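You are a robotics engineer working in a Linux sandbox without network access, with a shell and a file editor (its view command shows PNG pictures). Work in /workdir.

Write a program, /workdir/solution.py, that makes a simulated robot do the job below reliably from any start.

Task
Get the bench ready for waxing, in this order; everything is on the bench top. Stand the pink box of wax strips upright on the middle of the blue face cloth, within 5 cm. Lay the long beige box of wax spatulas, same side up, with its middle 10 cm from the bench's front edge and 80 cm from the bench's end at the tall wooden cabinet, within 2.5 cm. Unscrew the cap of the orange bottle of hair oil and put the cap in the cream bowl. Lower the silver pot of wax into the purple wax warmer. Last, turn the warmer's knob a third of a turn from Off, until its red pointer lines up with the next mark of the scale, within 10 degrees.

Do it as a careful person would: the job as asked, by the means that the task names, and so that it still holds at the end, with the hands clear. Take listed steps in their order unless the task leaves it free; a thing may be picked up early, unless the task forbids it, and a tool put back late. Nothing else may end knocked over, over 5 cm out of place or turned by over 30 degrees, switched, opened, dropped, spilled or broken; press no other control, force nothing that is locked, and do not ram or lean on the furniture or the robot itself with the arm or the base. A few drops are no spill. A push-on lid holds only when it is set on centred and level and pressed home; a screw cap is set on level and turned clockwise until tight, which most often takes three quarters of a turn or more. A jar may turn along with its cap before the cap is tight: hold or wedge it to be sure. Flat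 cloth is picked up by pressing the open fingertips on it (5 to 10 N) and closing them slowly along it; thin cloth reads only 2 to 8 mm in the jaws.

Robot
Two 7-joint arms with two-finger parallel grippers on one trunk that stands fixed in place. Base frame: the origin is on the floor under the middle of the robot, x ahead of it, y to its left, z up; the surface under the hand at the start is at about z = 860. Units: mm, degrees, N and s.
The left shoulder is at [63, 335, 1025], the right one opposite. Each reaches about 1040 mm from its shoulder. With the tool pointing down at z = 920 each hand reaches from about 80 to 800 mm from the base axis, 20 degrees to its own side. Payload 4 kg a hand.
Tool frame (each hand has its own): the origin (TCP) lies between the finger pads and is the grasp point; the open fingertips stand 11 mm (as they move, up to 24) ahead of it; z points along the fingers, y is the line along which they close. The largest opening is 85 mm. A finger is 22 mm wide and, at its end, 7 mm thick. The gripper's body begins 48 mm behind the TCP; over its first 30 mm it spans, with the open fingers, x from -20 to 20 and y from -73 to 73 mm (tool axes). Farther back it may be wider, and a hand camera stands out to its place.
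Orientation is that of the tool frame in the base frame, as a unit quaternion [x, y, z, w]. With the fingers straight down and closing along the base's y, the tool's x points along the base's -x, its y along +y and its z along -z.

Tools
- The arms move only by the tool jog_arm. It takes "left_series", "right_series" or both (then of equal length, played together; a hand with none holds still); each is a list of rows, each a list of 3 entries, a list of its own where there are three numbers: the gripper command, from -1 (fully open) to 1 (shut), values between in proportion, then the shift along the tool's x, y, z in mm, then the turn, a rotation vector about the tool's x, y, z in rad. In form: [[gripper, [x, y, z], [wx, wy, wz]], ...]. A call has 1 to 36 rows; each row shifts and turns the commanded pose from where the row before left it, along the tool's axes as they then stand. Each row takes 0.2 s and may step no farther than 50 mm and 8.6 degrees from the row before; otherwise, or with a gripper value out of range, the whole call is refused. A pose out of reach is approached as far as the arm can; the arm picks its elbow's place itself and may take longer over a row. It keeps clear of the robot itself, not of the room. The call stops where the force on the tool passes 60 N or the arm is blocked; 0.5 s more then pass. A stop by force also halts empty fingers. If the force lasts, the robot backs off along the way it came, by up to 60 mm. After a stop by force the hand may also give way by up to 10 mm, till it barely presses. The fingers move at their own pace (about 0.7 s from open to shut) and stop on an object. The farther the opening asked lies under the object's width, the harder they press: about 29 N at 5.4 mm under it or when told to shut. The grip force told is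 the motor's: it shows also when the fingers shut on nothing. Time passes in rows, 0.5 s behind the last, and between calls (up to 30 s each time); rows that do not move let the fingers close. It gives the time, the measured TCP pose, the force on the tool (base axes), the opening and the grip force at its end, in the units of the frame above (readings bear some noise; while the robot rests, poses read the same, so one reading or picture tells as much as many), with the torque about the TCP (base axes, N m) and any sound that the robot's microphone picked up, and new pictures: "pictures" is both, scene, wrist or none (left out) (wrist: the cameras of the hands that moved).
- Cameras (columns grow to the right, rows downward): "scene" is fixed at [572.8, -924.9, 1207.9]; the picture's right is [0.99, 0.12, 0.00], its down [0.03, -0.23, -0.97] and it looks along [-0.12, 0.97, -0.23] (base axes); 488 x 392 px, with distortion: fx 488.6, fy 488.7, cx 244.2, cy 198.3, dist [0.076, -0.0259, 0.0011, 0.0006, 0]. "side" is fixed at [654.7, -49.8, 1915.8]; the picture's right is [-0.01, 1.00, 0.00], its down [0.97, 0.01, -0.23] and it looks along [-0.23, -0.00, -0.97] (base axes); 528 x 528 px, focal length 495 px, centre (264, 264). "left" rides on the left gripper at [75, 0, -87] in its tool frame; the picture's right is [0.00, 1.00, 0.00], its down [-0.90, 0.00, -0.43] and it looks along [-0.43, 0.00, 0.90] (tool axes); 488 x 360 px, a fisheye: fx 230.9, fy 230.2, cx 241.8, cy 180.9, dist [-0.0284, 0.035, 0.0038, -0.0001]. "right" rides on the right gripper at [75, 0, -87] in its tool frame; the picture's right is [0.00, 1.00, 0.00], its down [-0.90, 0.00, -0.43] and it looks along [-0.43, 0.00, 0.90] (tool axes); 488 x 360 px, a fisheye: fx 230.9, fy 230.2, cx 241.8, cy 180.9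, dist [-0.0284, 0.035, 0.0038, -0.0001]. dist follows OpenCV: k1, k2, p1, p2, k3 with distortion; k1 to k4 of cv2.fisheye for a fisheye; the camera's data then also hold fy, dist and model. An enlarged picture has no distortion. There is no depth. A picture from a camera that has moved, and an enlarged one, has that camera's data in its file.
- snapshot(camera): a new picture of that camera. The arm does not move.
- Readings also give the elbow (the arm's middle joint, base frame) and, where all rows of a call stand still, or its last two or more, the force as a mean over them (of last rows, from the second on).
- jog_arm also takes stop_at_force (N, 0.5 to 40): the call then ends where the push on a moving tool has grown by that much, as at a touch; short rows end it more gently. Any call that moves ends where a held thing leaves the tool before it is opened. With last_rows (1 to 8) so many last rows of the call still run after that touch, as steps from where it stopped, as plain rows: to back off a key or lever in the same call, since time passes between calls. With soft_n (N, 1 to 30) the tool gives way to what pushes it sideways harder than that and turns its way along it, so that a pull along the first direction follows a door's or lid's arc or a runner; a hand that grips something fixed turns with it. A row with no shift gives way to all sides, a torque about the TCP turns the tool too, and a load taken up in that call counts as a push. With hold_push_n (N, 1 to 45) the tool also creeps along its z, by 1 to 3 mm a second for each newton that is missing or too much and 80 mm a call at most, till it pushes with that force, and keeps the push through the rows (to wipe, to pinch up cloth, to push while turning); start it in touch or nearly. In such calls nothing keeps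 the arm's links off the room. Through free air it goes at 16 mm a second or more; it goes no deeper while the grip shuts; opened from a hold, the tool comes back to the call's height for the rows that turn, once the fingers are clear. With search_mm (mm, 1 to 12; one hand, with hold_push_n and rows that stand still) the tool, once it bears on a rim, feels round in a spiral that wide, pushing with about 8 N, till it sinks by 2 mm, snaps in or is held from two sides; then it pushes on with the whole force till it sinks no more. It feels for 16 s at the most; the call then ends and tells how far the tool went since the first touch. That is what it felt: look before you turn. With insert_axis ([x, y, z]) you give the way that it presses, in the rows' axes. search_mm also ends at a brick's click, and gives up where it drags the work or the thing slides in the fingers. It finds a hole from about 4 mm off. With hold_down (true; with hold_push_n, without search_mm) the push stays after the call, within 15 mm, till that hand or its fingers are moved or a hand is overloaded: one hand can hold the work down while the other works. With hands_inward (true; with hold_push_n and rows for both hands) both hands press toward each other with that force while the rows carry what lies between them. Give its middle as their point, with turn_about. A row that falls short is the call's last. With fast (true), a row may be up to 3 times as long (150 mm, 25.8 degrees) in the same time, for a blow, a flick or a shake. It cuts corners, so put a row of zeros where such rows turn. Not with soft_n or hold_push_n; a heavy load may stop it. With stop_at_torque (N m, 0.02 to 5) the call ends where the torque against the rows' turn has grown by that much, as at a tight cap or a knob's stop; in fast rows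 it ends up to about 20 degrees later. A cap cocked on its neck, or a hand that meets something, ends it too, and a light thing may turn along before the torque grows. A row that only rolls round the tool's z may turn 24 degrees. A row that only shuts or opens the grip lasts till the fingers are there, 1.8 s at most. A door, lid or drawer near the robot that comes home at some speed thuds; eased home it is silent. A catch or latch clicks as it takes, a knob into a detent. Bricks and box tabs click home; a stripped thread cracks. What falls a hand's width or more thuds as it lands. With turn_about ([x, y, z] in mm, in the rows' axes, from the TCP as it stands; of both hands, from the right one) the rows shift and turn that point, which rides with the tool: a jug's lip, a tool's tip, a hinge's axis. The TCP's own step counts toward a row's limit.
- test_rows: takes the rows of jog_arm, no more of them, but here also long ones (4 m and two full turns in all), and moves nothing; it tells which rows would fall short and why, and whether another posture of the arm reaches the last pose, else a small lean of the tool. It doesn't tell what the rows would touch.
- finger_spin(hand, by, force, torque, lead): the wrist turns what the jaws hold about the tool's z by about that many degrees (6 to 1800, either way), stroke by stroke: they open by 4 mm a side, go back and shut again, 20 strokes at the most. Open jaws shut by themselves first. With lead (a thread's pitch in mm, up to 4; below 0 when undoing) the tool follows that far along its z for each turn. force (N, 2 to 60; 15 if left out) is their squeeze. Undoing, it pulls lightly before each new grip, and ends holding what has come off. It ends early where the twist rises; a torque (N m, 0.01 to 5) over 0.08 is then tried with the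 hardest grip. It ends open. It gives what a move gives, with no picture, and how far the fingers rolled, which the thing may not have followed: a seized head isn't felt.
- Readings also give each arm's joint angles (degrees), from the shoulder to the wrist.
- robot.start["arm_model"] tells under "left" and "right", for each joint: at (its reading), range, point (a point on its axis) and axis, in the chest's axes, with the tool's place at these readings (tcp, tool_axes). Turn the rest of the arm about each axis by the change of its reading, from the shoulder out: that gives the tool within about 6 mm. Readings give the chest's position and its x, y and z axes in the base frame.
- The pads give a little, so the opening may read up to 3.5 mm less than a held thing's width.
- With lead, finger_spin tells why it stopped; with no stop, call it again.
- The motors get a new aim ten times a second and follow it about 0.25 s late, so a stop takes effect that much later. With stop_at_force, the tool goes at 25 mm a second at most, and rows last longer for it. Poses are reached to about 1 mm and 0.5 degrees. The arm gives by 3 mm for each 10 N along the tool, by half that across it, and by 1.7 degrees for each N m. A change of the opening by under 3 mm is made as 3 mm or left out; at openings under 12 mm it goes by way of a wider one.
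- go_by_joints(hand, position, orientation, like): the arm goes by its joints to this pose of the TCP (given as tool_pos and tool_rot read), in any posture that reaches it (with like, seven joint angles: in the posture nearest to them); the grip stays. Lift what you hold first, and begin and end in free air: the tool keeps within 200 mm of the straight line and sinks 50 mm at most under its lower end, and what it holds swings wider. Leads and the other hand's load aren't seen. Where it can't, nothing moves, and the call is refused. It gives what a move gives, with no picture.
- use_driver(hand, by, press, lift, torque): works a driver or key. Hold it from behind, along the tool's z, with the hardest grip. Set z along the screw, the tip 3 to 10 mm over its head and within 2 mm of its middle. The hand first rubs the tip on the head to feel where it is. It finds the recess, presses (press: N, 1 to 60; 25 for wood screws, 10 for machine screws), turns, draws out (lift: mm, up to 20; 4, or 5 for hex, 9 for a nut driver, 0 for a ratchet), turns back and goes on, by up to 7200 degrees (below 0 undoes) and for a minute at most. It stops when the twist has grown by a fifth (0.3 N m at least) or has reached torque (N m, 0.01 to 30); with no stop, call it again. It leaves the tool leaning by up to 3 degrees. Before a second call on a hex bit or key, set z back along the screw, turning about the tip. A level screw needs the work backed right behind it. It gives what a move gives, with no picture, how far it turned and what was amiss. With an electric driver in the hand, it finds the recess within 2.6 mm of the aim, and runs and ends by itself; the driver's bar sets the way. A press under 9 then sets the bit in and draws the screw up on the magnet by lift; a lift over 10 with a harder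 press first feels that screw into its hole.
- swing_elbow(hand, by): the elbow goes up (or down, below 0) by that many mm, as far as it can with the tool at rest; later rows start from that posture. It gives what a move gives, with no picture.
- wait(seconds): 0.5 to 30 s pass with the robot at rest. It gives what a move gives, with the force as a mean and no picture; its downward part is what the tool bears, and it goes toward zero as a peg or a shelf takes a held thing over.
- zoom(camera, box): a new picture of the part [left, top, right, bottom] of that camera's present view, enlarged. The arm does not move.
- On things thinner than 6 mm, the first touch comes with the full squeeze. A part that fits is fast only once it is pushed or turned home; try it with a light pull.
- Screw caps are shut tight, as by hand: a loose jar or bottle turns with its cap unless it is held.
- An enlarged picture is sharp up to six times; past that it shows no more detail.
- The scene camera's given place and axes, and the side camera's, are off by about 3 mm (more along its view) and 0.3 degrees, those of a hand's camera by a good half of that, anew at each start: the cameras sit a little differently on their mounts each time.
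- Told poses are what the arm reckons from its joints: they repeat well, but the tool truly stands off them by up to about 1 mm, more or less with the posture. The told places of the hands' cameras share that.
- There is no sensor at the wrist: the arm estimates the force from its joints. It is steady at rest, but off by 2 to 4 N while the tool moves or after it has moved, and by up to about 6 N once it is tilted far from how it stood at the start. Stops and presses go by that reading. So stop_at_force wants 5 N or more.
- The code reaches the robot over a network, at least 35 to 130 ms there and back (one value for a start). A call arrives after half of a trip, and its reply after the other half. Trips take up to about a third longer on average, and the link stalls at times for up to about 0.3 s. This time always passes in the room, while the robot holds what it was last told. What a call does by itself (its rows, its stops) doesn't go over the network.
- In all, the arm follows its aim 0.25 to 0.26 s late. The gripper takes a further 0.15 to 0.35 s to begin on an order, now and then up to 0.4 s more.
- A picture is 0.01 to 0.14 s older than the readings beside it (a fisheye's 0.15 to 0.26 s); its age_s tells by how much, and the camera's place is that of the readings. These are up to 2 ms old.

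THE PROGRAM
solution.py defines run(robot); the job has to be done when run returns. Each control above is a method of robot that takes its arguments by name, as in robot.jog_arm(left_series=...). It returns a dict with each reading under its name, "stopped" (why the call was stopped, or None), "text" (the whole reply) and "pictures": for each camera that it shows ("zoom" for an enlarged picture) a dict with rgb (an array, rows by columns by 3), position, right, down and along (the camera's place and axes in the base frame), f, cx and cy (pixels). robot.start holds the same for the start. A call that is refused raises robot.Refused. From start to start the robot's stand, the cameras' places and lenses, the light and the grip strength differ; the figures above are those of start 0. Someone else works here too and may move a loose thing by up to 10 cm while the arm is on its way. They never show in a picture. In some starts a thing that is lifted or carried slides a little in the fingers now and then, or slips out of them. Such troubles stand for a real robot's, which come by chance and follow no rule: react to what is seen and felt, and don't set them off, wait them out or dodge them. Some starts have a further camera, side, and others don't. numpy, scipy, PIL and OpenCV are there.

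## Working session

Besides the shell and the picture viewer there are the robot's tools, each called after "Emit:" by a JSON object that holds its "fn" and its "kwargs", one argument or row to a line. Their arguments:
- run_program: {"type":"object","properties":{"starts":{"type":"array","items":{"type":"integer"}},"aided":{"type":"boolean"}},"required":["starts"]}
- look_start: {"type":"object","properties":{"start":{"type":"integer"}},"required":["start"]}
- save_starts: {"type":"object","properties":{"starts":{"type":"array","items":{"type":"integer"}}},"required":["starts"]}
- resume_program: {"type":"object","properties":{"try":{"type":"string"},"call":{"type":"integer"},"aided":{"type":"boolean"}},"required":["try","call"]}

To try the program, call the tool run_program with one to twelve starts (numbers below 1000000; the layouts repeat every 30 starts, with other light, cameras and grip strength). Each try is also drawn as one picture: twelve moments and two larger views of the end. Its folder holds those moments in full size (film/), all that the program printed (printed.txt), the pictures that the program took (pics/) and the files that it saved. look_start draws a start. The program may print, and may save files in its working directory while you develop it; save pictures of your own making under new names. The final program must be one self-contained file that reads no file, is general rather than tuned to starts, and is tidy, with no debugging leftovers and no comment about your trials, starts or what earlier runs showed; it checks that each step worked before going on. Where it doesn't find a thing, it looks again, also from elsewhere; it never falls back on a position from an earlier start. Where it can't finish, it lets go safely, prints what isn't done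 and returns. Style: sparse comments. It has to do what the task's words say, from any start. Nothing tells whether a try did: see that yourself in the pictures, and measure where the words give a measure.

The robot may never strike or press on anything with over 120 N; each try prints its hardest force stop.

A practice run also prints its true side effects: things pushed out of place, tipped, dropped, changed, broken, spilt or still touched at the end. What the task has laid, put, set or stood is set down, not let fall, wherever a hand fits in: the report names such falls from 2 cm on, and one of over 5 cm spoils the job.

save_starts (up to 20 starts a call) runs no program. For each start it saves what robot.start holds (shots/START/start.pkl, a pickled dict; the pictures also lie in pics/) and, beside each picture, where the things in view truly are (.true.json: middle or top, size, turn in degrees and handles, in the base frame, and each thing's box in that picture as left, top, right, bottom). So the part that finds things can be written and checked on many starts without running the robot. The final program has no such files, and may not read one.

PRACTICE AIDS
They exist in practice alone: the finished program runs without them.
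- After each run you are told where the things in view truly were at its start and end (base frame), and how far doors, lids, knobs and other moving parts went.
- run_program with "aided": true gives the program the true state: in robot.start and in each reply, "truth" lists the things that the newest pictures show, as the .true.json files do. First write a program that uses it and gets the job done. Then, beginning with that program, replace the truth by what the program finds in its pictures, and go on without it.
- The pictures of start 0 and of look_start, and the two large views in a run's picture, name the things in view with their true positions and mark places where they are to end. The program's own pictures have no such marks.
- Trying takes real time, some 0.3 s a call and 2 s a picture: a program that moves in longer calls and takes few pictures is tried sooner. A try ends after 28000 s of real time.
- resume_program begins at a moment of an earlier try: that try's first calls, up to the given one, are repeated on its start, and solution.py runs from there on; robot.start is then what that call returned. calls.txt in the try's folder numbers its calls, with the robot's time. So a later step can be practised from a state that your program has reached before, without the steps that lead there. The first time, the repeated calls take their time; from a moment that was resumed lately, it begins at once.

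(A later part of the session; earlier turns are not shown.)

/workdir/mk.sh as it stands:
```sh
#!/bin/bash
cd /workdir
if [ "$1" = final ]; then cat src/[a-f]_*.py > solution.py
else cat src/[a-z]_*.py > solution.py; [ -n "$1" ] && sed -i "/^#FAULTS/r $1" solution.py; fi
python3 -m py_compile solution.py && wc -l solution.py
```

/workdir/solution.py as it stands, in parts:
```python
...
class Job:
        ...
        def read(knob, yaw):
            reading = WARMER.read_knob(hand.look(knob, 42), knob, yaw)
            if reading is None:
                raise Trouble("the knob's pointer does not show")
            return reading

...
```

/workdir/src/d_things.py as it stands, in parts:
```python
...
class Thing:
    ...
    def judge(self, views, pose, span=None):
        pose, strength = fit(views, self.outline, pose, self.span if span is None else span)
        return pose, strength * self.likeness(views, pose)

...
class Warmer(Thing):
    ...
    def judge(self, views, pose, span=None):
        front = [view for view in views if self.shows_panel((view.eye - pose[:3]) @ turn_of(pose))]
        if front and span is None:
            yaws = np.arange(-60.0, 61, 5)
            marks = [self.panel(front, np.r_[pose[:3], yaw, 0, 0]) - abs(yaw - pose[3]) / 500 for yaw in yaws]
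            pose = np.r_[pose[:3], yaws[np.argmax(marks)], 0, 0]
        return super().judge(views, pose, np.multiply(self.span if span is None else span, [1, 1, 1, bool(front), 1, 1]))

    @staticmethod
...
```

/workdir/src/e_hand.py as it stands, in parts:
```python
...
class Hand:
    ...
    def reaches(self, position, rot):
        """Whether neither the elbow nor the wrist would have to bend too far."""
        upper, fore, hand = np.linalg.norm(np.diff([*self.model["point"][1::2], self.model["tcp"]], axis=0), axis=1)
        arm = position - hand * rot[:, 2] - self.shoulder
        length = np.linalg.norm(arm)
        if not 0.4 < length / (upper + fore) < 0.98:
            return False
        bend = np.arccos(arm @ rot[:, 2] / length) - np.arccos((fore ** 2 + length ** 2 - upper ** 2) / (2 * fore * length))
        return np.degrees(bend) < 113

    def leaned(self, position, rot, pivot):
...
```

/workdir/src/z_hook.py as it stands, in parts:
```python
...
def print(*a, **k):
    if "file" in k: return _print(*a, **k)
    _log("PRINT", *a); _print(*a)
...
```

```bash
cd /workdir && cat src/f_job.py
```

```text
# ---------------------------------------------------------------- the job

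class Job:
    def __init__(self, robot):
        self.robot = robot
        readings = dict(robot.start)
        self.left, self.right = Hand(robot, readings, LEFT), Hand(robot, readings, RIGHT)
        self.places = {}
        self.survey = []
        self.lookouts = [(self.right, 300, 300), (self.left, 300, 300), (self.right, 450, 200), (self.left, 430, 150),
                         (self.right, 380, 520), (self.right, 330, 120), (self.right, 520, 380)]
        self.inward = self.spatula_goal = None
        self.cap_is_off = False
        self.cap_grasps_tried = []

    # ------------------------------------------------------------ looking

    def look_around(self):
        for hand in (self.right, self.left):
            hand.park()
            hand.lookout(300, 230)
        self.survey = [self.left.look(), self.right.look()]
        self.right.lookout(450, 180)
        self.survey.append(self.right.look())
        self.right.lookout()
        for thing in (BOTTLE, POT, WARMER, SPATULAS, STRIPS, BOWL, CLOTH):
            self.places[thing] = self.find(thing, self.survey)

    def find(self, thing, views, near=None):
        return thing.find(views, near, lambda pose: thing is CLOTH or self.room(above(pose, 10)[None], [thing]) > 8)

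    def search(self, finder):
        """Takes two pictures from one lookout after another until the finder has an answer."""
        for hand in (self.right, self.left):
            hand.let_go()
            hand.park()
        for _ in range(len(self.lookouts)):
            hand, x, y = self.lookouts[0]
            self.lookouts = self.lookouts[1:] + self.lookouts[:1]
            views = []
            try:
                for aside in (0, 100):
                    hand.lookout(x, y - aside)
                    views.append(hand.look())
            except Cramped:
                pass
            hand.park()
            found = finder(views) if views else None
            if found is not None:
                return found
        return None

    def place_of(self, thing):
        if self.places.get(thing) is None:
            self.places[thing] = self.search(lambda views: self.find(thing, views))
        if self.places[thing] is None:
            raise Lost(f"the {thing.name} is nowhere to be seen")
        return self.places[thing]

    def see(self, thing, views):
        """Finds the thing again near its last place."""
        self.places[thing] = self.find(thing, views, self.places[thing])
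        if self.places[thing] is None:
            raise Trouble(f"the {thing.name} is not where it was")
        return self.places[thing]

    def see_from(self, hand, thing, viewpoint, radius=None):
        """Goes to the viewpoint, a function of the thing's pose, and follows the thing until it stays put."""
        for _ in range(4):
            known = self.place_of(thing)
            hand.travel(*hand.leaned(*viewpoint(known), known[:3]))
            pose = self.see(thing, [hand.look()])
            if apart(pose, known) < 15:
                return self.confirm(thing, [hand.look(pose, radius)]) if radius else pose
        raise Trouble(f"the {thing.name} does not stay put")

    def confirm(self, thing, views, within=8, rise=0):
        """From close by: the thing has to be where it was last seen."""
        pose, score = thing.judge(views, self.places[thing], (10, 10, rise, 5 * bool(thing.span[3]), 0, 0))
        if score < 0.22 or apart(pose, self.places[thing]) > within:
            raise Trouble(f"the {thing.name} has moved")
        self.places[thing] = pose
        return pose

    def room(self, points, but):
        """The least distance from the points to the known things."""
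        least = np.inf
        for thing, pose in self.places.items():
            if pose is not None and thing not in but and thing is not CLOTH:
                local = (points - pose[:3]) @ turn_of(pose)
                aside = np.hypot(np.maximum(abs(local[:, 0]) - thing.girth[0], 0), local[:, 1]) - thing.girth[1]
                least = min(least, np.maximum(aside, local[:, 2]).min())
        return least

    def roomiest(self, hand, grasps, *but):
        """The first of these tool poses that the hand reaches with room to spare, else the least cramped."""
        reach = hand.asked / 2 + 8
        body = np.concatenate([patch([-15, 15], [-reach, 0, reach], [-20, 10]),
                               patch([-25, 25], np.linspace(-73, 73, 5), [-50, -80]),
                               patch([50, 95], [-22, 22], [-75, -110]), rings((46, -90), (46, -130), (50, -190))])
        return max(grasps, key=lambda g: (hand.reaches(*g), min(20, self.room(g[0] + body @ g[1].T, but))))

    def insist(self, attempt, hands, tries=6):
        """Repeats the attempt until it reports that a picture shows the step done."""
        reason = "it did not hold"
        for _ in range(tries):
            try:
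                if attempt():
                    return
            except Lost:
                raise
            except Trouble as trouble:
                reason = str(trouble)
                print("Trying again:", reason)
                for hand in hands:
                    hand.let_go()
                    if len(hands) > 1 or isinstance(trouble, Cramped):
                        hand.park()
        raise Trouble(reason)

    # ------------------------------------------------------------ the two boxes

    def carton_grasp(self, hand, carton, pose, rise=0.0):
        roll = wrap(pose[3], -90 * SIDE[hand.name], 180)
        grasp = above(pose, carton.height - carton.bite)
        _, rot = self.roomiest(hand, [(grasp, orient(roll)), (grasp, orient(roll + 180))], carton)
        return grasp + rise * UP, rot

    def see_carton(self, hand, carton):
        hand.asked = OPEN
        return self.see_from(hand, carton, lambda pose: self.carton_grasp(hand, carton, pose, 135))

    def move_carton(self, hand, carton, goal, yaw):
        pose = self.places[carton]
        hand.move(*self.carton_grasp(hand, carton, pose, carton.bite + 28), speed=120)
        pose = self.confirm(carton, [hand.look()])
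        if not hand.move(*self.carton_grasp(hand, carton, pose), guard=7):
            raise Trouble(f"a finger met something at the {carton.name}")
        pose = self.confirm(carton, [hand.look()], 6)
        hand.grip(carton.width - 3)  # no harder than needed: the cartons crush
        if hand.holds(carton.width) and hand.squeeze < 7.5:
            hand.grip(carton.width + 5)
            hand.grip(carton.width - 4)
        if not hand.holds(carton.width):
            raise Trouble(f"the fingers missed the {carton.name}")
        hand.take()
        start, rot = hand.pose
        turn = spin(UP, wrap(yaw - pose[3], 0, 180))
        end = above(goal + turn @ (start - pose[:3]), start[2] - BENCH)
        ways = [[start, end], [start, np.r_[end[0], start[1:]], end], [start, np.r_[start[0], end[1:]], end]]
        way = max(ways, key=lambda way: min(15, self.room(self.swept(carton, pose, way), [carton])))
        try:
            hand.move(start + carton.lift * UP, speed=50)
            for corner in way[1:]:
                if not hand.holds(carton.width):
                    raise Trouble(f"the {carton.name} slipped out")
                hand.move(corner + carton.lift * UP, turn @ rot if corner is end else None, speed=90)
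            hand.move(end - 10 * UP, guard=6)
        finally:
            self.places[carton] = pose_at(hand.pose[0], carton.height, swing_and_roll(hand.pose[1])[1])
        hand.loaded = False
        hand.grip(OPEN)
        hand.shift_by(70 * UP, speed=120)

    @staticmethod
    def swept(carton, pose, way):
        corners = patch(np.linspace(-0.5, 0.5, 7) * carton.length, [-carton.width / 2, carton.width / 2], [0])
        track = np.concatenate([np.linspace(p, q, 15) for p, q in zip(way, way[1:])])
        return ((track[:, None] + corners @ turn_of(pose).T) * [1, 1, 0] + (BENCH + 15) * UP).reshape(-1, 3)

    def stand_strips(self):
        hand = self.left

        def attempt():
            cloth = self.see_from(hand, CLOTH, lambda pose: (above(pose + [0, 10, 0, 0, 0, 0], 335), orient(-90)))
            pose = self.see_carton(hand, STRIPS)
            if apart(pose, cloth) < 22:
                return True
            self.move_carton(hand, STRIPS, cloth[:3], pose[3])

        self.insist(attempt, [hand])
        hand.lookout()

    def measure_bench(self):
        def front_edge(views):
            return bench_edge(views, 180, 20, (-480, -80), (-500, 600))

        front = front_edge(self.survey) or self.search(front_edge)
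        if front is None:
            raise Lost("the bench's front edge does not show")

        def end_edge(views):
            return bench_edge(views, front[0] - 90, 0, (100, 900), (front[1] - 520, front[1]))

        end = end_edge(self.survey[:1]) or self.search(end_edge)
        if end is None:
            raise Lost("the bench's end does not show")
        self.inward = front[0] - 180
        self.spatula_goal = (front[1] - 100) * toward(front[0]) + (end[1] - 800) * toward(front[0] - 90)

    def lay_spatulas(self):
        hand = self.right
        if self.spatula_goal is None:
            self.measure_bench()

        def attempt():
            if apart(self.see_carton(hand, SPATULAS), self.spatula_goal) < 10:
                return True
            self.move_carton(hand, SPATULAS, self.spatula_goal, self.inward + 90)

        self.insist(attempt, [hand])

    def review(self):
        """Another look at the two boxes, which are put right if they have been moved since."""
        self.right.park()
        views = [self.left.look(), self.right.look()]
        for carton, step in ((STRIPS, self.stand_strips), (SPATULAS, self.lay_spatulas)):
            pose = self.find(carton, views, self.places[carton])
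            if pose is None or apart(pose, self.places[carton]) > 10:
                step()

    # ------------------------------------------------------------ the bottle's cap

    def hold_bottle(self):
        holder, watcher = self.left, self.right
        watcher.asked = OPEN
        pose = self.see_from(watcher, BOTTLE, lambda pose: (above(pose[:3] - (0, 70, 0), 310), orient(-90)))
        grasps = [(above(pose, 62), orient(h + 180, h, 55)) for h in (-90, -75, -105, -60, -45)]
        _, rot = self.roomiest(holder, grasps, BOTTLE)
        holder.asked = OPEN
        holder.travel(above(pose, 62) - 110 * rot[:, 2], rot)
        for back in (50, 0):
            known, pose = pose, self.see(BOTTLE, [holder.look(), watcher.look()])
            if apart(pose, known) > 12:
                raise Trouble("the bottle has moved")
            if not holder.move(above(pose, 62) - back * rot[:, 2], rot, guard=7):
                raise Trouble("a finger met something at the bottle")
        pose = self.confirm(BOTTLE, [holder.look(), watcher.look()])
        holder.move(above(pose, 62), rot, speed=25)
        holder.grip(0)
        if not holder.holds(36):
            raise Trouble("the fingers missed the bottle")

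    def take_cap(self):
        hand, bottle = self.right, self.places[BOTTLE]
        hand.asked = 50
        views = []
        for roll in (0, -90):
            hand.move(above(bottle, 222), orient(roll), speed=120)
            views.append(hand.look(bottle[:3] - 10 * UP, 38))
        bottle = self.confirm(BOTTLE, views, 12, rise=6)
        if not hand.move(above(bottle, BOTTLE.height + 8), orient(-90), guard=7):
            raise Trouble("a finger met something at the cap")
        hand.grip(0)
        if hand.opening < 26.5:
            raise Lost("the cap is nowhere to be seen") if self.cap_is_off else Trouble("the fingers missed the cap")

    def unscrew(self):
        hand = self.right
        self.hold_bottle()
        self.take_cap()
        for _ in range(3):
            if not self.cap_is_off:
                reply = self.robot.finger_spin(hand=hand.name, by=-900, force=25, torque=1.5, lead=-3)
                hand.readings.update(reply)
                self.cap_is_off = "come off" in reply["text"]
            if hand.opening < 20:
                raise Trouble("the fingers lost the cap")
            position = hand.pose[0]
            if self.cap_is_off and hand.shift_by(12 * UP, guard=12):
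                break
            if self.cap_is_off:
                hand.move(position, speed=25)
                self.cap_is_off = False
        else:
            raise Trouble("the cap does not come off")
        spots = [(above(position + 110 * toward(b), 26), orient(0)) for b in (90, 120, 60, 150, 180, 210)]
        hand.take(self.roomiest(hand, spots))
        hand.shift_by(20 * UP, speed=50)
        hand.move(*self.bowl_grasp(self.places[BOWL], 205), speed=120)
        self.left.grip(OPEN)
        self.left.shift_by(-110 * self.left.pose[1][:, 2], speed=100)
        self.left.lookout()

    def bowl_grasp(self, bowl, height):
        """Over the bowl, with the camera on the side away from the bottle."""
        away = np.clip(wrap(bearing(bowl[:3] - self.place_of(BOTTLE)[:3]), 0), -120, 120)
        _, rot = self.roomiest(self.right, [(above(bowl, 33), orient(away + k)) for k in (0, 30, -30, 60, -60)], BOWL)
        return above(bowl, height), rot

    def see_bowl(self, height):
        for _ in range(4):
            known = self.place_of(BOWL)
            if self.right.loaded:
                self.right.move(*self.bowl_grasp(known, height), speed=120)
            else:
                self.right.travel(*self.bowl_grasp(known, height))
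            view = self.right.look()
            if apart(self.see(BOWL, [view]), known) < 15:
                return view
        raise Trouble("the bowl does not stay put")

    def cap_into_bowl(self):
        hand = self.right
        self.see_bowl(205)
        hand.move(*self.bowl_grasp(self.places[BOWL], 100), speed=100)
        bowl = self.see(BOWL, [hand.look()])
        if apart(bowl, hand.pose[0]) > 15:
            hand.move(above(hand.pose[0], 205), speed=100)
            return
        if hand.opening < 16:
            raise Trouble("the cap slipped out")
        # Any deeper, and the knuckles would wedge in the bowl.
        hand.move(above(bowl, 80), speed=60)
        hand.move(above(bowl, 33.5), guard=6)
        if hand.pose[0][2] > BENCH + 55:
            hand.move(above(hand.pose[0], 205), speed=100)
            return
        hand.loaded = False
        hand.grip(hand.opening + 7)
        hand.shift_by(60 * UP, speed=60)

    def pick_up_cap(self, cap):
        hand, bottle = self.right, self.place_of(BOTTLE)
        way, out = bearing(bottle[:3] - cap), hand.outward(cap)
        turns = [orient(out + roll, out, tilt) for tilt in (0, 20) for roll in (0, -45, 45, -90, 90, -135, 135)]
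        turns += [orient(way + roll, way, tilt) for tilt in (8, 14, 20, 28) for roll in (180, 150, -150, 90, -90)]
        turns = [rot for rot in turns if hand.reaches(cap - 15 * rot[:, 2] + 100 * UP, rot)
                 and not any(np.allclose(rot, old, atol=0.05) for old in self.cap_grasps_tried)]
        if not turns:
            raise Lost("the cap lies out of reach")
        hand.asked = 48
        _, rot = self.roomiest(hand, [(cap - 15 * rot[:, 2], rot) for rot in turns])
        self.cap_grasps_tried.append(rot)
        high = orient(swing_and_roll(rot)[1], out, 20)
        hand.travel(above(cap, CLEAR), high)
        for height in (100, 45):
            hand.move(cap - 15 * rot[:, 2] + height * UP, rot, speed=100)
            known, cap = cap, loose_cap([hand.look()], bottle, cap)
            if cap is None or apart(cap, known) > 20:
                raise Trouble("the cap is not where it was")
        grasp = cap - 15 * rot[:, 2]
        if not hand.move(grasp, guard=7) and hand.pose[0][2] > grasp[2] + 6:
            raise Trouble("a finger met something at the cap")
        hand.grip(0)
        if not 16 < hand.opening < 36:
            raise Trouble("the fingers missed the cap")
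        hand.take(hand.pose)
        hand.shift_by(100 * UP, speed=80)
        hand.move(above(grasp, 215), high, speed=80)

    def open_bottle(self):
        hand = self.right

        def attempt():
            self.place_of(BOWL)
            if self.cap_is_off and not hand.loaded:
                hand.asked = OPEN
                view = self.see_bowl(205)
                floor = rings((8, 0), (16, 0), (24, 0), (32, 0))
                if share([view], above(self.places[BOWL], 22) + floor, "cap") > 0.08:
                    return True
                bottle = self.place_of(BOTTLE)
                cap = loose_cap([view], bottle)
                if cap is None:
                    cap = self.search(lambda views: loose_cap(views, bottle))
                if cap is not None:
                    self.pick_up_cap(cap)
            if not hand.loaded:  # a cap that is not lying about is on the bottle's neck
                self.unscrew()
            self.cap_into_bowl()

        self.insist(attempt, [hand, self.left], 8)

    # ------------------------------------------------------------ the pot

    @staticmethod
    def pinch(rim, heading):
        """The tool pose that takes the pot's wall on its right, the pads ending just above the wax."""
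        rot = orient(heading, heading, 50)
        return rim[:3] + 46 * toward(heading - 90) - 14 * UP - rot @ (-11, 0, 22.5), rot

    def over_warmer(self, warmer):
        rot = orient(15, 15, 50)
        return warmer[:3] + 105 * UP - 35 * toward(15), rot

    def pot_seated(self, view):
        warmer = self.places[WARMER]
        pose, score = POT.judge([view], pose_at(warmer, POT_SEAT), (8, 8, 10, 0, 8, 8))
        return score > 0.4 and apart(pose, warmer) < 8 and abs(pose[2] - BENCH - POT_SEAT) < 7

    def take_pot(self):
        hand = self.right
        pose = self.see_from(hand, POT, lambda pose: (pose[:3] + (-30, 0, 130), orient(10, 10, 40)))
        handle = POT.handle([hand.look(pose, 100)], pose)
        headings = [h for h in (10, 25, -5, 40, -20, 55, -35) if handle is None or abs(wrap(handle - h + 90)) > 50]
        _, rot = self.roomiest(hand, [self.pinch(pose, h) for h in headings], POT)
        heading = bearing(rot[:, 2])
        hand.asked = 26
        hand.move(self.pinch(pose, heading)[0] + 38 * UP, rot, speed=100)
        pose = self.confirm(POT, [hand.look()])
        hand.move(self.pinch(pose, heading)[0] + 25 * UP, rot, speed=50)
        if not hand.move(*self.pinch(pose, heading), guard=7) and hand.pose[0][2] > self.pinch(pose, heading)[0][2] + 4:
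            raise Trouble("a finger met something at the pot")
        pose = self.confirm(POT, [hand.look()], 6)
        hand.grip(0)
        if not 1 < hand.opening < 11:
            raise Trouble("the fingers missed the pot's wall")
        position, rot = hand.pose
        hand.take((position, rot))
        return rot.T @ (pose[:3] - position), rot.T @ UP

    def pot_in_hand(self, held):
        """The middle of the pot's rim and its axis, in tool axes, measured anew."""
        hand = self.right
        position, rot = hand.pose
        axis = rot @ held[1]
        guess = np.r_[position + rot @ held[0], 0, np.degrees(np.arcsin([axis[0], -axis[1]]))]
        pose, score = POT.judge([hand.look()], guess, (14, 14, 14, 0, 12, 12))
        if hand.opening < 1 or score < 0.35:
            raise Trouble("the pot slipped")
        return rot.T @ (pose[:3] - position), rot.T @ turn_of(pose)[:, 2]

    def lower_pot(self):
        hand = self.right

        def carry(held, rim, **options):
            """Brings the rim's middle there, with the pot level."""
            rot = orient(15, 15, 50)
            rot = Rotation.from_rotvec(np.cross(rot @ held[1], UP)).as_matrix() @ rot
            return hand.move(rim - rot @ held[0], rot, **options)

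        def attempt():
            hand.asked = OPEN
            self.see_from(hand, WARMER, self.over_warmer)
            if self.pot_seated(hand.look()):
                return True
            taken = self.take_pot()
            hand.shift_by(15 * UP, speed=40)
            held = self.pot_in_hand(taken)
            if np.linalg.norm(held[0] - taken[0]) > 8:
                raise Trouble("the pot slid in the fingers")
            hand.shift_by(110 * UP, speed=80)
            warmer = self.places[WARMER]
            for _ in range(3):
                carry(held, above(warmer, POT_SEAT + 65), speed=100)
                held = self.pot_in_hand(held)
                carry(held, above(warmer, POT_SEAT + 50), speed=40)
                carry(held, above(warmer, POT_SEAT - 14), guard=6)
                held = self.pot_in_hand(held)
                rim = hand.pose[0] + hand.pose[1] @ held[0]
                if abs(rim[2] - BENCH - POT_SEAT) < 12 and apart(rim, warmer) < 12:
                    break
                hand.shift_by((BENCH + POT_SEAT + 55 - rim[2]) * UP, speed=40)
            else:
                raise Trouble("the pot did not seat")
            hand.loaded = False
            hand.grip(20)
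            hand.shift_by(35 * UP, speed=60)

        self.insist(attempt, [hand])
        self.places.pop(POT)

    # ------------------------------------------------------------ the knob

    def turn_knob(self):
        hand = self.right

        def at_knob(knob, yaw, roll=0.0, back=0.0):
            """Tilted, with the camera below, so that the hand clears the bench and the pointer shows."""
            about = spin(toward(yaw), roll)
            return knob + about @ (9 * UP - (18.5 + back) * toward(yaw)), about @ orient(yaw + 180, yaw, 42)

        def facing(warmer):
            position, rot = at_knob(placed(WARMER.knob, warmer), warmer[3], back=75)
            return position + 60 * UP, rot

        def read(knob, yaw):
            reading = WARMER.read_knob(hand.look(knob, 42), knob, yaw)
            if reading is None:
                raise Trouble("the knob's pointer does not show")
            return reading

        def roll_to(knob, yaw, start, end):
            count = int(abs(end - start) / 5) + 1
            hand.follow([at_knob(knob, yaw, roll) for roll in np.linspace(start, end, count + 1)[1:]])

        def attempt():
            hand.asked = OPEN
            top = self.see_from(hand, WARMER, self.over_warmer)
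            hand.travel(*facing(top))
            warmer = self.see(WARMER, [hand.look()])
            if apart(warmer, top) > 12:
                raise Trouble("the warmer has moved")
            yaw = warmer[3]
            knob = placed(WARMER.knob, np.r_[top[:3], warmer[3:]])
            hand.asked = 42
            hand.move(*at_knob(knob, yaw, back=28), speed=80)
            knob, angle = read(knob, yaw)
            if not hand.move(*at_knob(knob, yaw), guard=7):
                raise Trouble("a finger met something at the knob")
            roll = 0.0
            for _ in range(8):
                if abs(KNOB_GOAL - angle) < 3.5:
                    break
                stroke = np.clip(KNOB_GOAL - angle, -40, 40)
                roll_to(knob, yaw, roll, -5 - stroke / 2)
                hand.grip(18)
                if not hand.holds(23.5):
                    raise Trouble("the fingers missed the knob")
                roll = -5 + stroke / 2
                roll_to(knob, yaw, roll - stroke, roll)
                hand.grip(38)
                knob, angle = read(knob, yaw)
            roll_to(knob, yaw, roll, 0.0)
            hand.move(*at_knob(knob, yaw, back=35), speed=60)
            return abs(KNOB_GOAL - read(knob, yaw)[1]) < 6

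        self.insist(attempt, [hand], 4)
        hand.let_go()


def run(robot):
    job = Job(robot)
    steps = [("find the things on the bench", job.look_around),
             ("stand the box of wax strips on the face cloth", job.stand_strips),
             ("lay the box of spatulas in its place", job.lay_spatulas),
             ("unscrew the bottle's cap and put it in the bowl", job.open_bottle),
             ("lower the pot into the warmer", job.lower_pot),
             ("check that the boxes have stayed in place", job.review),
             ("turn the warmer's knob", job.turn_knob)]
    for i, (_, step) in enumerate(steps):
        try:
            step()
        except Trouble as trouble:
            for hand in (job.right, job.left):
                try:
                    hand.let_go()
                    hand.park()
                except Trouble as stuck:
                    print("Could not draw back:", stuck)
            print(f"Stopped, because {trouble}. Not done:", "; ".join(name for name, _ in steps[i:]))
            return
    print("The bench is ready.")
```

```bash
cd /workdir && cat dev/faults3.py && ./mk.sh dev/faults3.py && cat src/z_hook.py
```

```text
_FAULTS = {22: [("unscrew<attempt", 2, (60, 0, -30))], 23: [("unscrew<attempt", 2, (50, -50, -60))], 24: [("unscrew<attempt", 2, (8, -8, 0))]}
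1456 solution.py


# ================================================================ development hook
import pickle as _pk, sys as _sys, traceback as _tb, time as _time
np.set_printoptions(suppress=True, precision=1, linewidth=200)
_LOG = open("log.txt", "w")
_T = {}
_S = {"n": 0, "t": 0}
_NAMES = {"box of wax strips": "wax strips box", "box of wax spatulas": "wax spatulas box", "face cloth": "face cloth",
          "bottle": "hair oil bottle", "bowl": "lather bowl", "wax pot": "wax pot", "wax warmer": "wax warmer"}
def _log(*a): print(f"{_S['t']:.0f}", *a, file=_LOG, flush=True)
_print = print
def print(*a, **k):
    if "file" in k: return _print(*a, **k)
    _log("PRINT", *a); _print(*a)
def _where():
    f = _sys._getframe(2); out = []
    while f and len(out) < 3:
        n = f.f_code.co_name
        if n not in ("run", "insist", "_look", "_find", "_judge", "_jog", "follow", "move", "shift_by", "travel", "call", "<genexpr>", "<listcomp>", "_run") and f.f_globals is globals(): out.append(n)
        f = f.f_back
    return "<".join(out)
def _truth(name):
    t = _T.get(_NAMES.get(name))
    if not t: return None
    p = np.array(t.get("centre") or t["top"], float)
    if name == "wax pot": p = p + 17 * toward(t["yaw"] + 90)
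    if name == "wax warmer" and "centre" in t: p = p + 3 * toward(t["yaw"] + 90)
    return p, t.get("yaw"), t.get("tilt")
_KEYS = {0: [456.7, 52.4, 1152.1, 387.0, -248.8, 1152.3], 1: [370.3, 68.3, 1152.0, 392.5, -240.0, 1173.6], 2: [346.2, 147.8, 1223.2, 401.0, -225.3, 1152.3], 3: [354.7, 124.3, 1152.1, 331.8, -176.9, 1208.8], 4: [367.9, 79.4, 1151.9, 311.6, -209.8, 1233.5], 5: [363.3, 98.9, 1151.7, 304.2, -221.8, 1237.2], 6: [346.2, 147.5, 1178.0, 349.8, -137.6, 1221.3], 7: [368.8, 73.9, 1151.9, 310.2, -213.2, 1204.3], 8: [360.6, 106.6, 1152.1, 355.4, -292.0, 1183.3], 9: [373.0, 49.3, 1217.9, 393.1, -239.6, 1152.4], 10: [346.6, 146.0, 1179.8, 357.1, -119.3, 1152.0], 11: [364.2, 92.5, 1152.0, 418.3, -191.3, 1152.5], 12: [370.0, 66.3, 1152.0, 399.2, -228.6, 1179.6], 13: [455.6, 59.3, 1151.2, 428.8, -334.3, 1152.7], 14: [350.8, 135.5, 1200.7, 348.8, -140.8, 1181.1], 15: [362.7, 100.9, 1151.6, 402.2, -221.7, 1151.8], 16: [371.8, 59.0, 1152.1, 382.9, -255.8, 1151.7], 17: [354.0, 127.3, 1151.4, 327.8, -184.2, 1202.8], 18: [356.6, 119.9, 1200.6, 386.7, -249.4, 1180.0], 19: [356.4, 121.0, 1176.5, 405.5, -218.6, 1151.8], 20: [353.2, 129.4, 1195.5, 415.7, -196.9, 1152.4], 21: [354.6, 126.9, 1151.8, 353.9, -126.8, 1152.2], 22: [356.5, 119.2, 1200.6, 410.0, -209.0, 1152.5], 23: [357.9, 116.9, 1152.1, 406.8, -215.8, 1152.1], 24: [365.5, 88.6, 1201.8, 400.5, -226.1, 1152.3], 25: [334.9, 169.0, 1229.6, 403.0, -221.4, 1151.6], 26: [360.8, 104.7, 1151.5, 324.8, -189.0, 1212.0], 27: [337.0, 167.1, 1197.0, 353.5, -128.3, 1152.1], 28: [363.0, 99.3, 1152.1, 382.8, -254.7, 1199.5], 29: [366.0, 87.7, 1152.0, 378.5, -261.3, 1188.1], 30: [371.5, 58.7, 1152.1, 291.9, -237.1, 1227.9], 31: [362.7, 101.3, 1151.9, 365.5, -279.5, 1193.4], 32: [344.9, 151.0, 1207.5, 356.9, -118.9, 1152.0], 33: [355.9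, 122.7, 1179.2, 337.6, -166.5, 1216.4], 34: [368.7, 71.8, 1152.1, 295.9, -231.5, 1226.1], 35: [369.7, 68.3, 1152.0, 295.1, -233.3, 1243.6], 36: [350.5, 135.2, 1189.1, 345.2, -149.4, 1211.3], 37: [367.3, 78.5, 1152.0, 411.5, -205.1, 1152.6], 38: [371.9, 58.6, 1152.1, 363.2, -281.2, 1208.2], 39: [357.5, 117.0, 1152.3, 406.6, -213.5, 1151.9]}
_FAULTS = {}
#FAULTS
class _Robot:
    def __init__(s, r):
        key = np.r_[r.start["left_tool_pos"], r.start["right_tool_pos"]]
        s.number = min(_KEYS, key=lambda i: np.abs(key - _KEYS[i]).max())
        s.faults = list(_FAULTS.get(s.number, [])) if np.abs(key - _KEYS[s.number]).max() < 0.3 else []
        s.count = {}
        s._r = r; s.start = r.start; s.Refused = r.Refused; s.upd(r.start)
    def upd(s, reply):
        _S["t"] = reply.get("t", _S["t"])
        for t in reply.get("truth") or []:
            o = _T.get(t["name"]); _T[t["name"]] = t
            if o and "centre" in o and "centre" in t and "roller" not in t["name"] and np.linalg.norm(np.subtract(o["centre"], t["centre"])) > 3:
                _log("   TRUTH", t["name"], o["centre"], "->", t["centre"], t.get("yaw"), t.get("tilt"))
    def __getattr__(s, n):
        def call(**k):
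            r = getattr(s._r, n)(**k); s.upd(r)
            if n == "jog_arm" and s.faults:
                pat, nth, step = s.faults[0]; key = [x for x in k if x.endswith("series")][0]
                if _where().startswith(pat):
                    s.count[pat] = s.count.get(pat, 0) + 1
                    if s.count[pat] == nth:
                        s.faults.pop(0); s.count = {}; g = k[key][-1][0]
                        R = Rotation.from_quat(r[key[:-6] + "tool_rot"]).as_matrix()
                        s._r.jog_arm(**{key: [[g, (R.T @ np.array(step) / 8).tolist(), [0, 0, 0]]] * 8})
                        s._r.jog_arm(**{key: [[g - 0.95, [0, 0, 0], [0, 0, 0]]]})
                        r = s._r.jog_arm(**{key: [[g, [0, 0, 0], [0, 0, 0]]]}); s.upd(r)
                        r["stopped"] = "INJECTED: the held thing left the tool"; _log("INJECTED")
            if n in ("snapshot", "zoom"): _S["pic"] = list(r["pictures"].values())[0]
            else:
                h = k.get("hand") or ("left" if "left_series" in k else "right")
                extra = [l[:160] for l in r["text"].split("\n") if not l.startswith(("t:", "left", "right", "chest"))]
                _log(_where(), h[0], np.array(r[h + "_tool_pos"]), "F", np.array(r[h + "_wrist_force"]), "w", r[h + "_grip_width"], r[h + "_finger_force"], "J", np.round(r[h + "_joint angles"]).astype(int), *extra)
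            return r
        return call
_look0 = Hand.look
def _look(self, at=None, radius=0.0):
    v = _look0(self, at, radius); _S["n"] += 1; w = _where()
    _pk.dump({"pic": _S["pic"], "T": dict(_T), "where": w, "hand": self.name, "shift": self.shift, "tint": self.bench_tint,
              "state": {k: x for k, x in self.readings.items() if k not in ("pictures", "truth", "arm_model")}}, open(f"v{_S['n']:03d}.pkl", "wb"))
    _log(f"  look v{_S['n']:03d}", self.name[0], w)
    return v
Hand.look = _look
def _report(tag, th, pose, score):
    t = _truth(th.name)
    _log("   ", tag, th.name, pose, f"score {score:.2f}", *([] if t is None else ["ERR", (pose[:3] - t[0])[:2], "z", t[0][2], "yaw", t[1], "tilt", t[2]]))
_find0, _judge0 = Thing.find, Thing.judge
def _find(self, views, near, vacant):
    _S["in"] = []; r = _find0(self, views, near, vacant); res = [x for x in _S["in"] if vacant(x[0])]; _S["in"] = None
    if res: _report("find" if r is not None else "NOTFOUND", self, *max(res, key=lambda x: x[1]))
    return r
def _judge(self, views, pose, span=None):
    r = _judge0(self, views, pose, span)
    if _S.get("in") is None: _report("judge", self, *r)
    else: _S["in"].append(r)
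    return r
Thing.find, Thing.judge = _find, _judge
def _wrap(name, owner=None):
    f = getattr(owner, name) if owner else globals()[name]
    def g(*a, **k):
        r = f(*a, **k); _log("   ", name, r, _T.get("wax warmer dial", {}).get("now") if name == "read_knob" else ""); return r
    setattr(owner, name, g) if owner else globals().__setitem__(name, g)
_wrap("read_knob", Warmer); _wrap("handle", Pot); _wrap("bench_edge"); _wrap("loose_cap")
_run = run
def run(robot):
    try: _run(_Robot(robot))
    except Exception: _log(_tb.format_exc()); _print("CRASH", _tb.format_exc()[-400:])
```

Emit:
{"fn": "run_program", "kwargs": {
  "starts": [22,29],
  "aided": true
}}

```text
start 22: the program ran to its end; ended at 302 s after 168 calls; force stops 0; side effects: none; picture: runs/013_start22/film.png
truly, at the start (base frame, mm): wax strips box middle [390.0, 120.0, 935.0], turned -90.0 degrees; face cloth middle [411.0, 399.0, 863.0], its own corners [[256.0, 558.0, 863.0], [253.0, 255.0, 863.0], [557.0, 247.0, 863.0], [559.0, 549.0, 866.0]], 100% lying open; wax spatulas box middle [430.0, -70.0, 885.0], turned -90.0 degrees; grooming bench front top [395.0, -420.0, 860.0], turned -90.0 degrees; hair oil bottle middle [530.0, -270.0, 940.0], turned -90.0 degrees; wax pot middle [582.0, 50.0, 889.0], turned -90.0 degrees; wax warmer top [850.0, 10.0, 920.0], turned -90.0 degrees; wax warmer dial middle [757.0, 10.0, 895.0], turned to 0.0 degrees (shut 0.0, open 240.0); hair oil bottle cap middle [530.0, -270.0, 1015.0], turned -90.0 degrees; lather bowl middle [500.0, -400.0, 883.0], turned -90.0 degrees; heated hair roller middle [650.0, -450.0, 891.0], turned -90.0 degrees; hair piece middle [622.0, 237.0, 863.0], its own corners [[585.0, 358.0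, 863.0], [591.0, 117.0, 863.0], [651.0, 116.0, 864.0], [646.0, 357.0, 863.0]], 100% lying open; eye serum bottle cap middle [600.0, 400.0, 945.0], turned -90.0 degrees
truly, at the end (base frame, mm): wax strips box middle [408.0, 400.0, 940.0], turned -90.0 degrees; face cloth middle [411.0, 399.0, 863.0], its own corners [[256.0, 558.0, 863.0], [253.0, 255.0, 863.0], [557.0, 247.0, 863.0], [559.0, 549.0, 866.0]], 100% lying open; wax spatulas box middle [371.0, -254.0, 885.0], turned -90.0 degrees; grooming bench front top [395.0, -420.0, 860.0], turned -90.0 degrees; hair oil bottle middle [531.0, -270.0, 940.0], turned -90.0 degrees; wax pot middle [831.0, 9.0, 949.0], turned -84.0 degrees; wax warmer top [851.0, 12.0, 920.0], turned -91.0 degrees; wax warmer dial middle [757.0, 13.0, 895.0], turned to 119.0 degrees (shut 0.0, open 240.0); steam nozzle middle [838.0, 190.0, 1079.0], turned to -0.0 degrees (shut 0.0, open 40.0); wax warmer middle [848.0, 12.0, 911.0], turned -91.0 degrees; steamer water tank middle [778.0, 189.0, 927.0], turned -90.0 degrees; face steamer switch middle [870.0, 138.0, 925.0], turned to -8.0 degrees (shut -8.0, open 8.0); heated hair roller middle [880.0, -140.0, 938.0], turned -90.0 degrees; face steamer middle [835.0, 190.0, 957.0], turned -90.0 degrees; roller set lid middle [849.0, -225.0, 971.0], turned to -0.0 degrees (shut 0.0, open 85.0); hair piece middle [622.0, 237.0, 863.0], its own corners [[585.0, 358.0, 863.0], [591.0, 117.0, 863.0], [651.0, 116.0, 864.0], [646.0, 357.0, 863.0]], 100% lying open
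truly, parts that move: wax warmer dial turns from 0 (shut) to 240 (open) degrees: 0 at the start, 0 to 119 on the way, 119 at the end; beauty fridge door turns from 0 (shut) to 110 (open) degrees: 0 at the start, 0 to 0 on the way, 0 at the end; face roller stone turns from 0 (shut) to 360 (open) degrees: 7.1 at the start, 7.1 to 7.1 on the way, 7.1 at the end; left top bench drawer slides from 0 (shut) to 360 (open) mm: 0 at the start, 0 to 0 on the way, 0 at the end; beauty fridge switch turns from -8 (shut) to 8 (open) degrees: -8 at the start, -8 to -8 on the way, -8 at the end; roller set switch turns from -8 (shut) to 8 (open) degrees: -8 at the start, -8 to -8 on the way, -8 at the end; middle top bench drawer slides from 0 (shut) to 360 (open) mm: 0 at the start, 0 to 0 on the way, 0 at the end; make-up mirror head turns from 0 (shut) to 180 (open) degrees: 12 at the start, 12 to 12 on the way, 12 at the end
Trying again: it slipped out of the fingers
The bench is ready.

start 29: the program ran to its end; ended at 279 s after 164 calls; force stops 0; side effects: none; picture: runs/013_start29/film.png
truly, at the start (base frame, mm): wax strips box middle [390.0, 120.0, 935.0], turned -90.0 degrees; face cloth middle [411.0, 399.0, 863.0], its own corners [[256.0, 558.0, 863.0], [253.0, 255.0, 863.0], [557.0, 247.0, 863.0], [559.0, 549.0, 866.0]], 100% lying open; wax spatulas box middle [430.0, -70.0, 885.0], turned -90.0 degrees; grooming bench front top [395.0, -420.0, 860.0], turned -90.0 degrees; hair oil bottle middle [530.0, -270.0, 940.0], turned -90.0 degrees; wax pot middle [582.0, 50.0, 889.0], turned -90.0 degrees; wax warmer top [850.0, 10.0, 920.0], turned -90.0 degrees; wax warmer dial middle [757.0, 10.0, 895.0], turned to 0.0 degrees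 (shut 0.0, open 240.0); hair oil bottle cap middle [530.0, -270.0, 1015.0], turned -90.0 degrees; lather bowl middle [500.0, -400.0, 883.0], turned -90.0 degrees; hair piece middle [622.0, 237.0, 863.0], its own corners [[585.0, 358.0, 863.0], [591.0, 117.0, 863.0], [651.0, 116.0, 864.0], [646.0, 357.0, 863.0]], 100% lying open; eye serum bottle cap middle [600.0, 400.0, 945.0], turned -90.0 degrees; heated hair roller middle [650.0, -450.0, 891.0], turned -90.0 degrees
truly, at the end (base frame, mm): wax strips box middle [410.0, 398.0, 940.0], turned -90.0 degrees; face cloth middle [411.0, 399.0, 863.0], its own corners [[256.0, 558.0, 863.0], [253.0, 255.0, 863.0], [557.0, 247.0, 863.0], [559.0, 549.0, 866.0]], 100% lying open; wax spatulas box middle [373.0, -257.0, 885.0], turned -90.0 degrees; grooming bench front top [395.0, -420.0, 860.0], turned -90.0 degrees; hair oil bottle middle [530.0, -270.0, 940.0], turned -90.0 degrees; wax pot middle [833.0, 12.0, 949.0], turned -85.0 degrees; wax warmer top [851.0, 12.0, 920.0], turned -91.0 degrees; wax warmer dial middle [757.0, 14.0, 895.0], turned to 119.8 degrees (shut 0.0, open 240.0); steam nozzle middle [838.0, 190.0, 1079.0], turned to -0.0 degrees (shut 0.0, open 40.0); wax warmer middle [848.0, 12.0, 911.0], turned -91.0 degrees; steamer water tank middle [778.0, 189.0, 927.0], turned -90.0 degrees; face steamer switch middle [870.0, 138.0, 925.0], turned to -8.0 degrees (shut -8.0, open 8.0); heated hair roller middle [880.0, -140.0, 938.0], turned -90.0 degrees; face steamer middle [835.0, 190.0, 957.0], turned -90.0 degrees; roller set lid middle [849.0, -225.0, 971.0], turned to -0.0 degrees (shut 0.0, open 85.0); heated hair roller middle [880.0, -182.0, 938.0], turned -90.0 degrees
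truly, parts that move: wax warmer dial turns from 0 (shut) to 240 (open) degrees: 0 at the start, 0 to 119.9 on the way, 119.8 at the end; beauty fridge door turns from 0 (shut) to 110 (open) degrees: 0 at the start, 0 to 0 on the way, 0 at the end; face roller stone turns from 0 (shut) to 360 (open) degrees: 7.1 at the start, 7 to 7.1 on the way, 7 at the end; beauty fridge switch turns from -8 (shut) to 8 (open) degrees: -8 at the start, -8 to -8 on the way, -8 at the end; roller set switch turns from -8 (shut) to 8 (open) degrees: -8 at the start, -8 to -8 on the way, -8 at the end; left glasses arm turns from 0 (shut) to 88 (open) degrees: -0 at the start, -0 to -0 on the way, -0 at the end; right glasses arm turns from 0 (shut) to 88 (open) degrees: -0 at the start, -0 to -0 on the way, -0 at the end; make-up mirror head turns from 0 (shut) to 180 (open) degrees: 12 at the start, 12 to 12 on the way, 12 at the end
The bench is ready.
```

View /workdir/runs/013_start22/film.png

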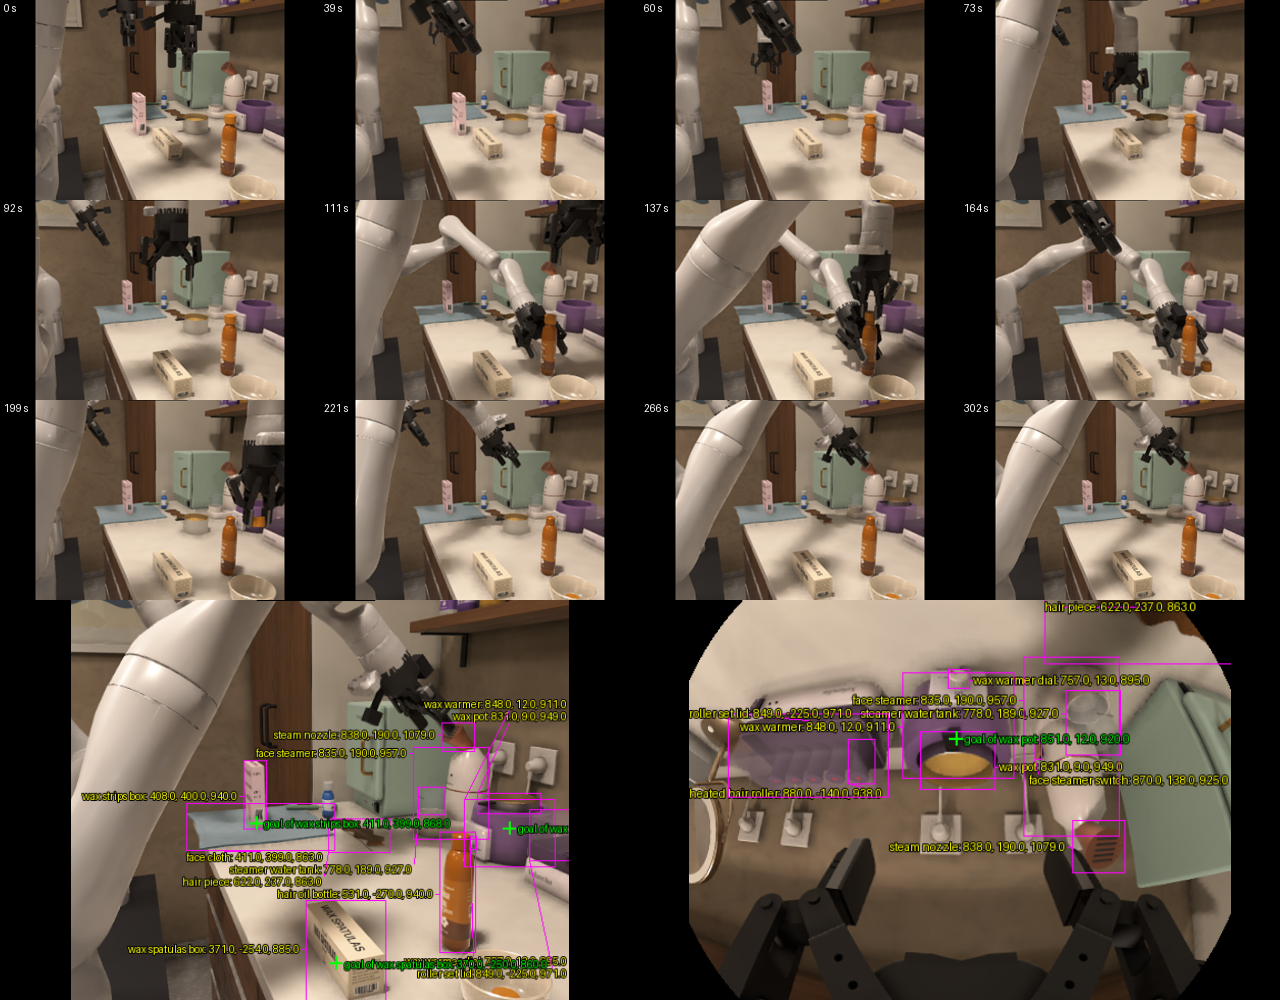

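```bash
cd /workdir && grep -n "TRUTH hair oil bottle cap" runs/013_start22/log.txt | tail -3; grep -n "TRUTH hair oil bottle cap" runs/013_start29/log.txt | tail -2; ls runs/013_start22 | grep -v pkl; ls runs/013_start22/film; ./mk.sh final; awk '{ if (length($0) > 120) print FILENAME": "FNR": "length($0) }' solution.py; python3 -m pyflakes solution.py 2>&1 | head; grep -n "truth\|open(\|pickle" solution.py
```

```text
141:202    TRUTH hair oil bottle cap [500.0, -401.0, 947.0] -> [500.0, -402.0, 927.0] 104.0 15
143:205    TRUTH hair oil bottle cap [500.0, -402.0, 927.0] -> [500.0, -402.0, 880.0] 104.0 15
145:206    TRUTH hair oil bottle cap [500.0, -402.0, 880.0] -> [498.0, -408.0, 874.0] 101.0 0
139:178    TRUTH hair oil bottle cap [501.0, -402.0, 927.0] -> [502.0, -402.0, 881.0] -103.0 0
141:179    TRUTH hair oil bottle cap [502.0, -402.0, 881.0] -> [502.0, -402.0, 874.0] -103.0 0
calls.txt
film
film.png
log.txt
pics
printed.txt
solution.py
00_0s.png
01_39s.png
02_60s.png
03_73s.png
04_92s.png
05_111s.png
06_137s.png
07_164s.png
08_199s.png
09_221s.png
10_266s.png
11_302s.png
1357 solution.py
solution.py: 521: 121
solution.py: 764: 124
python3.13: No module named pyflakes
```

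```bash
cd /workdir && python3 - <<'E'
import re
p='src/d_things.py'; s=open(p).read()
old="""        return super().judge(views, pose, np.multiply(self.span if span is None else span, [1, 1, 1, bool(front), 1, 1]))
"""
new="""        span = np.multiply(self.span if span is None else span, [1, 1, 1, bool(front), 1, 1])
        return super().judge(views, pose, span)
"""
assert old in s; open(p,'w').write(s.replace(old,new))
p='src/e_hand.py'; s=open(p).read()
old="""        bend = np.arccos(arm @ rot[:, 2] / length) - np.arccos((fore ** 2 + length ** 2 - upper ** 2) / (2 * fore * length))
        return np.degrees(bend) < 113
"""
new="""        forearm = np.arccos((fore ** 2 + length ** 2 - upper ** 2) / (2 * fore * length))
        return np.degrees(np.arccos(arm @ rot[:, 2] / length) - forearm) < 113
"""
assert old in s; open(p,'w').write(s.replace(old,new))
E
./mk.sh final; awk '{ if (length($0) > 120) print FNR": "length($0) }' solution.py
python3 - <<'E'
import ast,re,collections
s=open('/workdir/solution.py').read(); t=ast.parse(s)
names=set()
for n in ast.walk(t):
    if isinstance(n,(ast.FunctionDef,ast.ClassDef)): names.add(n.name)
    if isinstance(n,ast.Name) and isinstance(n.ctx,ast.Store): names.add(n.id)
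    if isinstance(n,ast.Attribute) and isinstance(n.ctx,ast.Store): names.add(n.attr)
    if isinstance(n,ast.arg): names.add(n.arg)
for n in sorted(names):
    if len(re.findall(r'\b'+n+r'\b',s))<2: print("unused",n)
for c in ["pink","beige","blue","orange","cap","amber","yellow","purple","white","bench"]:
    print(c, s.count('"'+c+'"'), end="; ")
E
md5sum solution.py; cp solution.py dev/final_v1.py
```

```text
1358 solution.py
unused run
pink 2; beige 3; blue 2; orange 3; cap 3; amber 2; yellow 2; purple 2; white 2; bench 2; 59c03d8117e6c2036e8fdd20b1c9022b  solution.py
```

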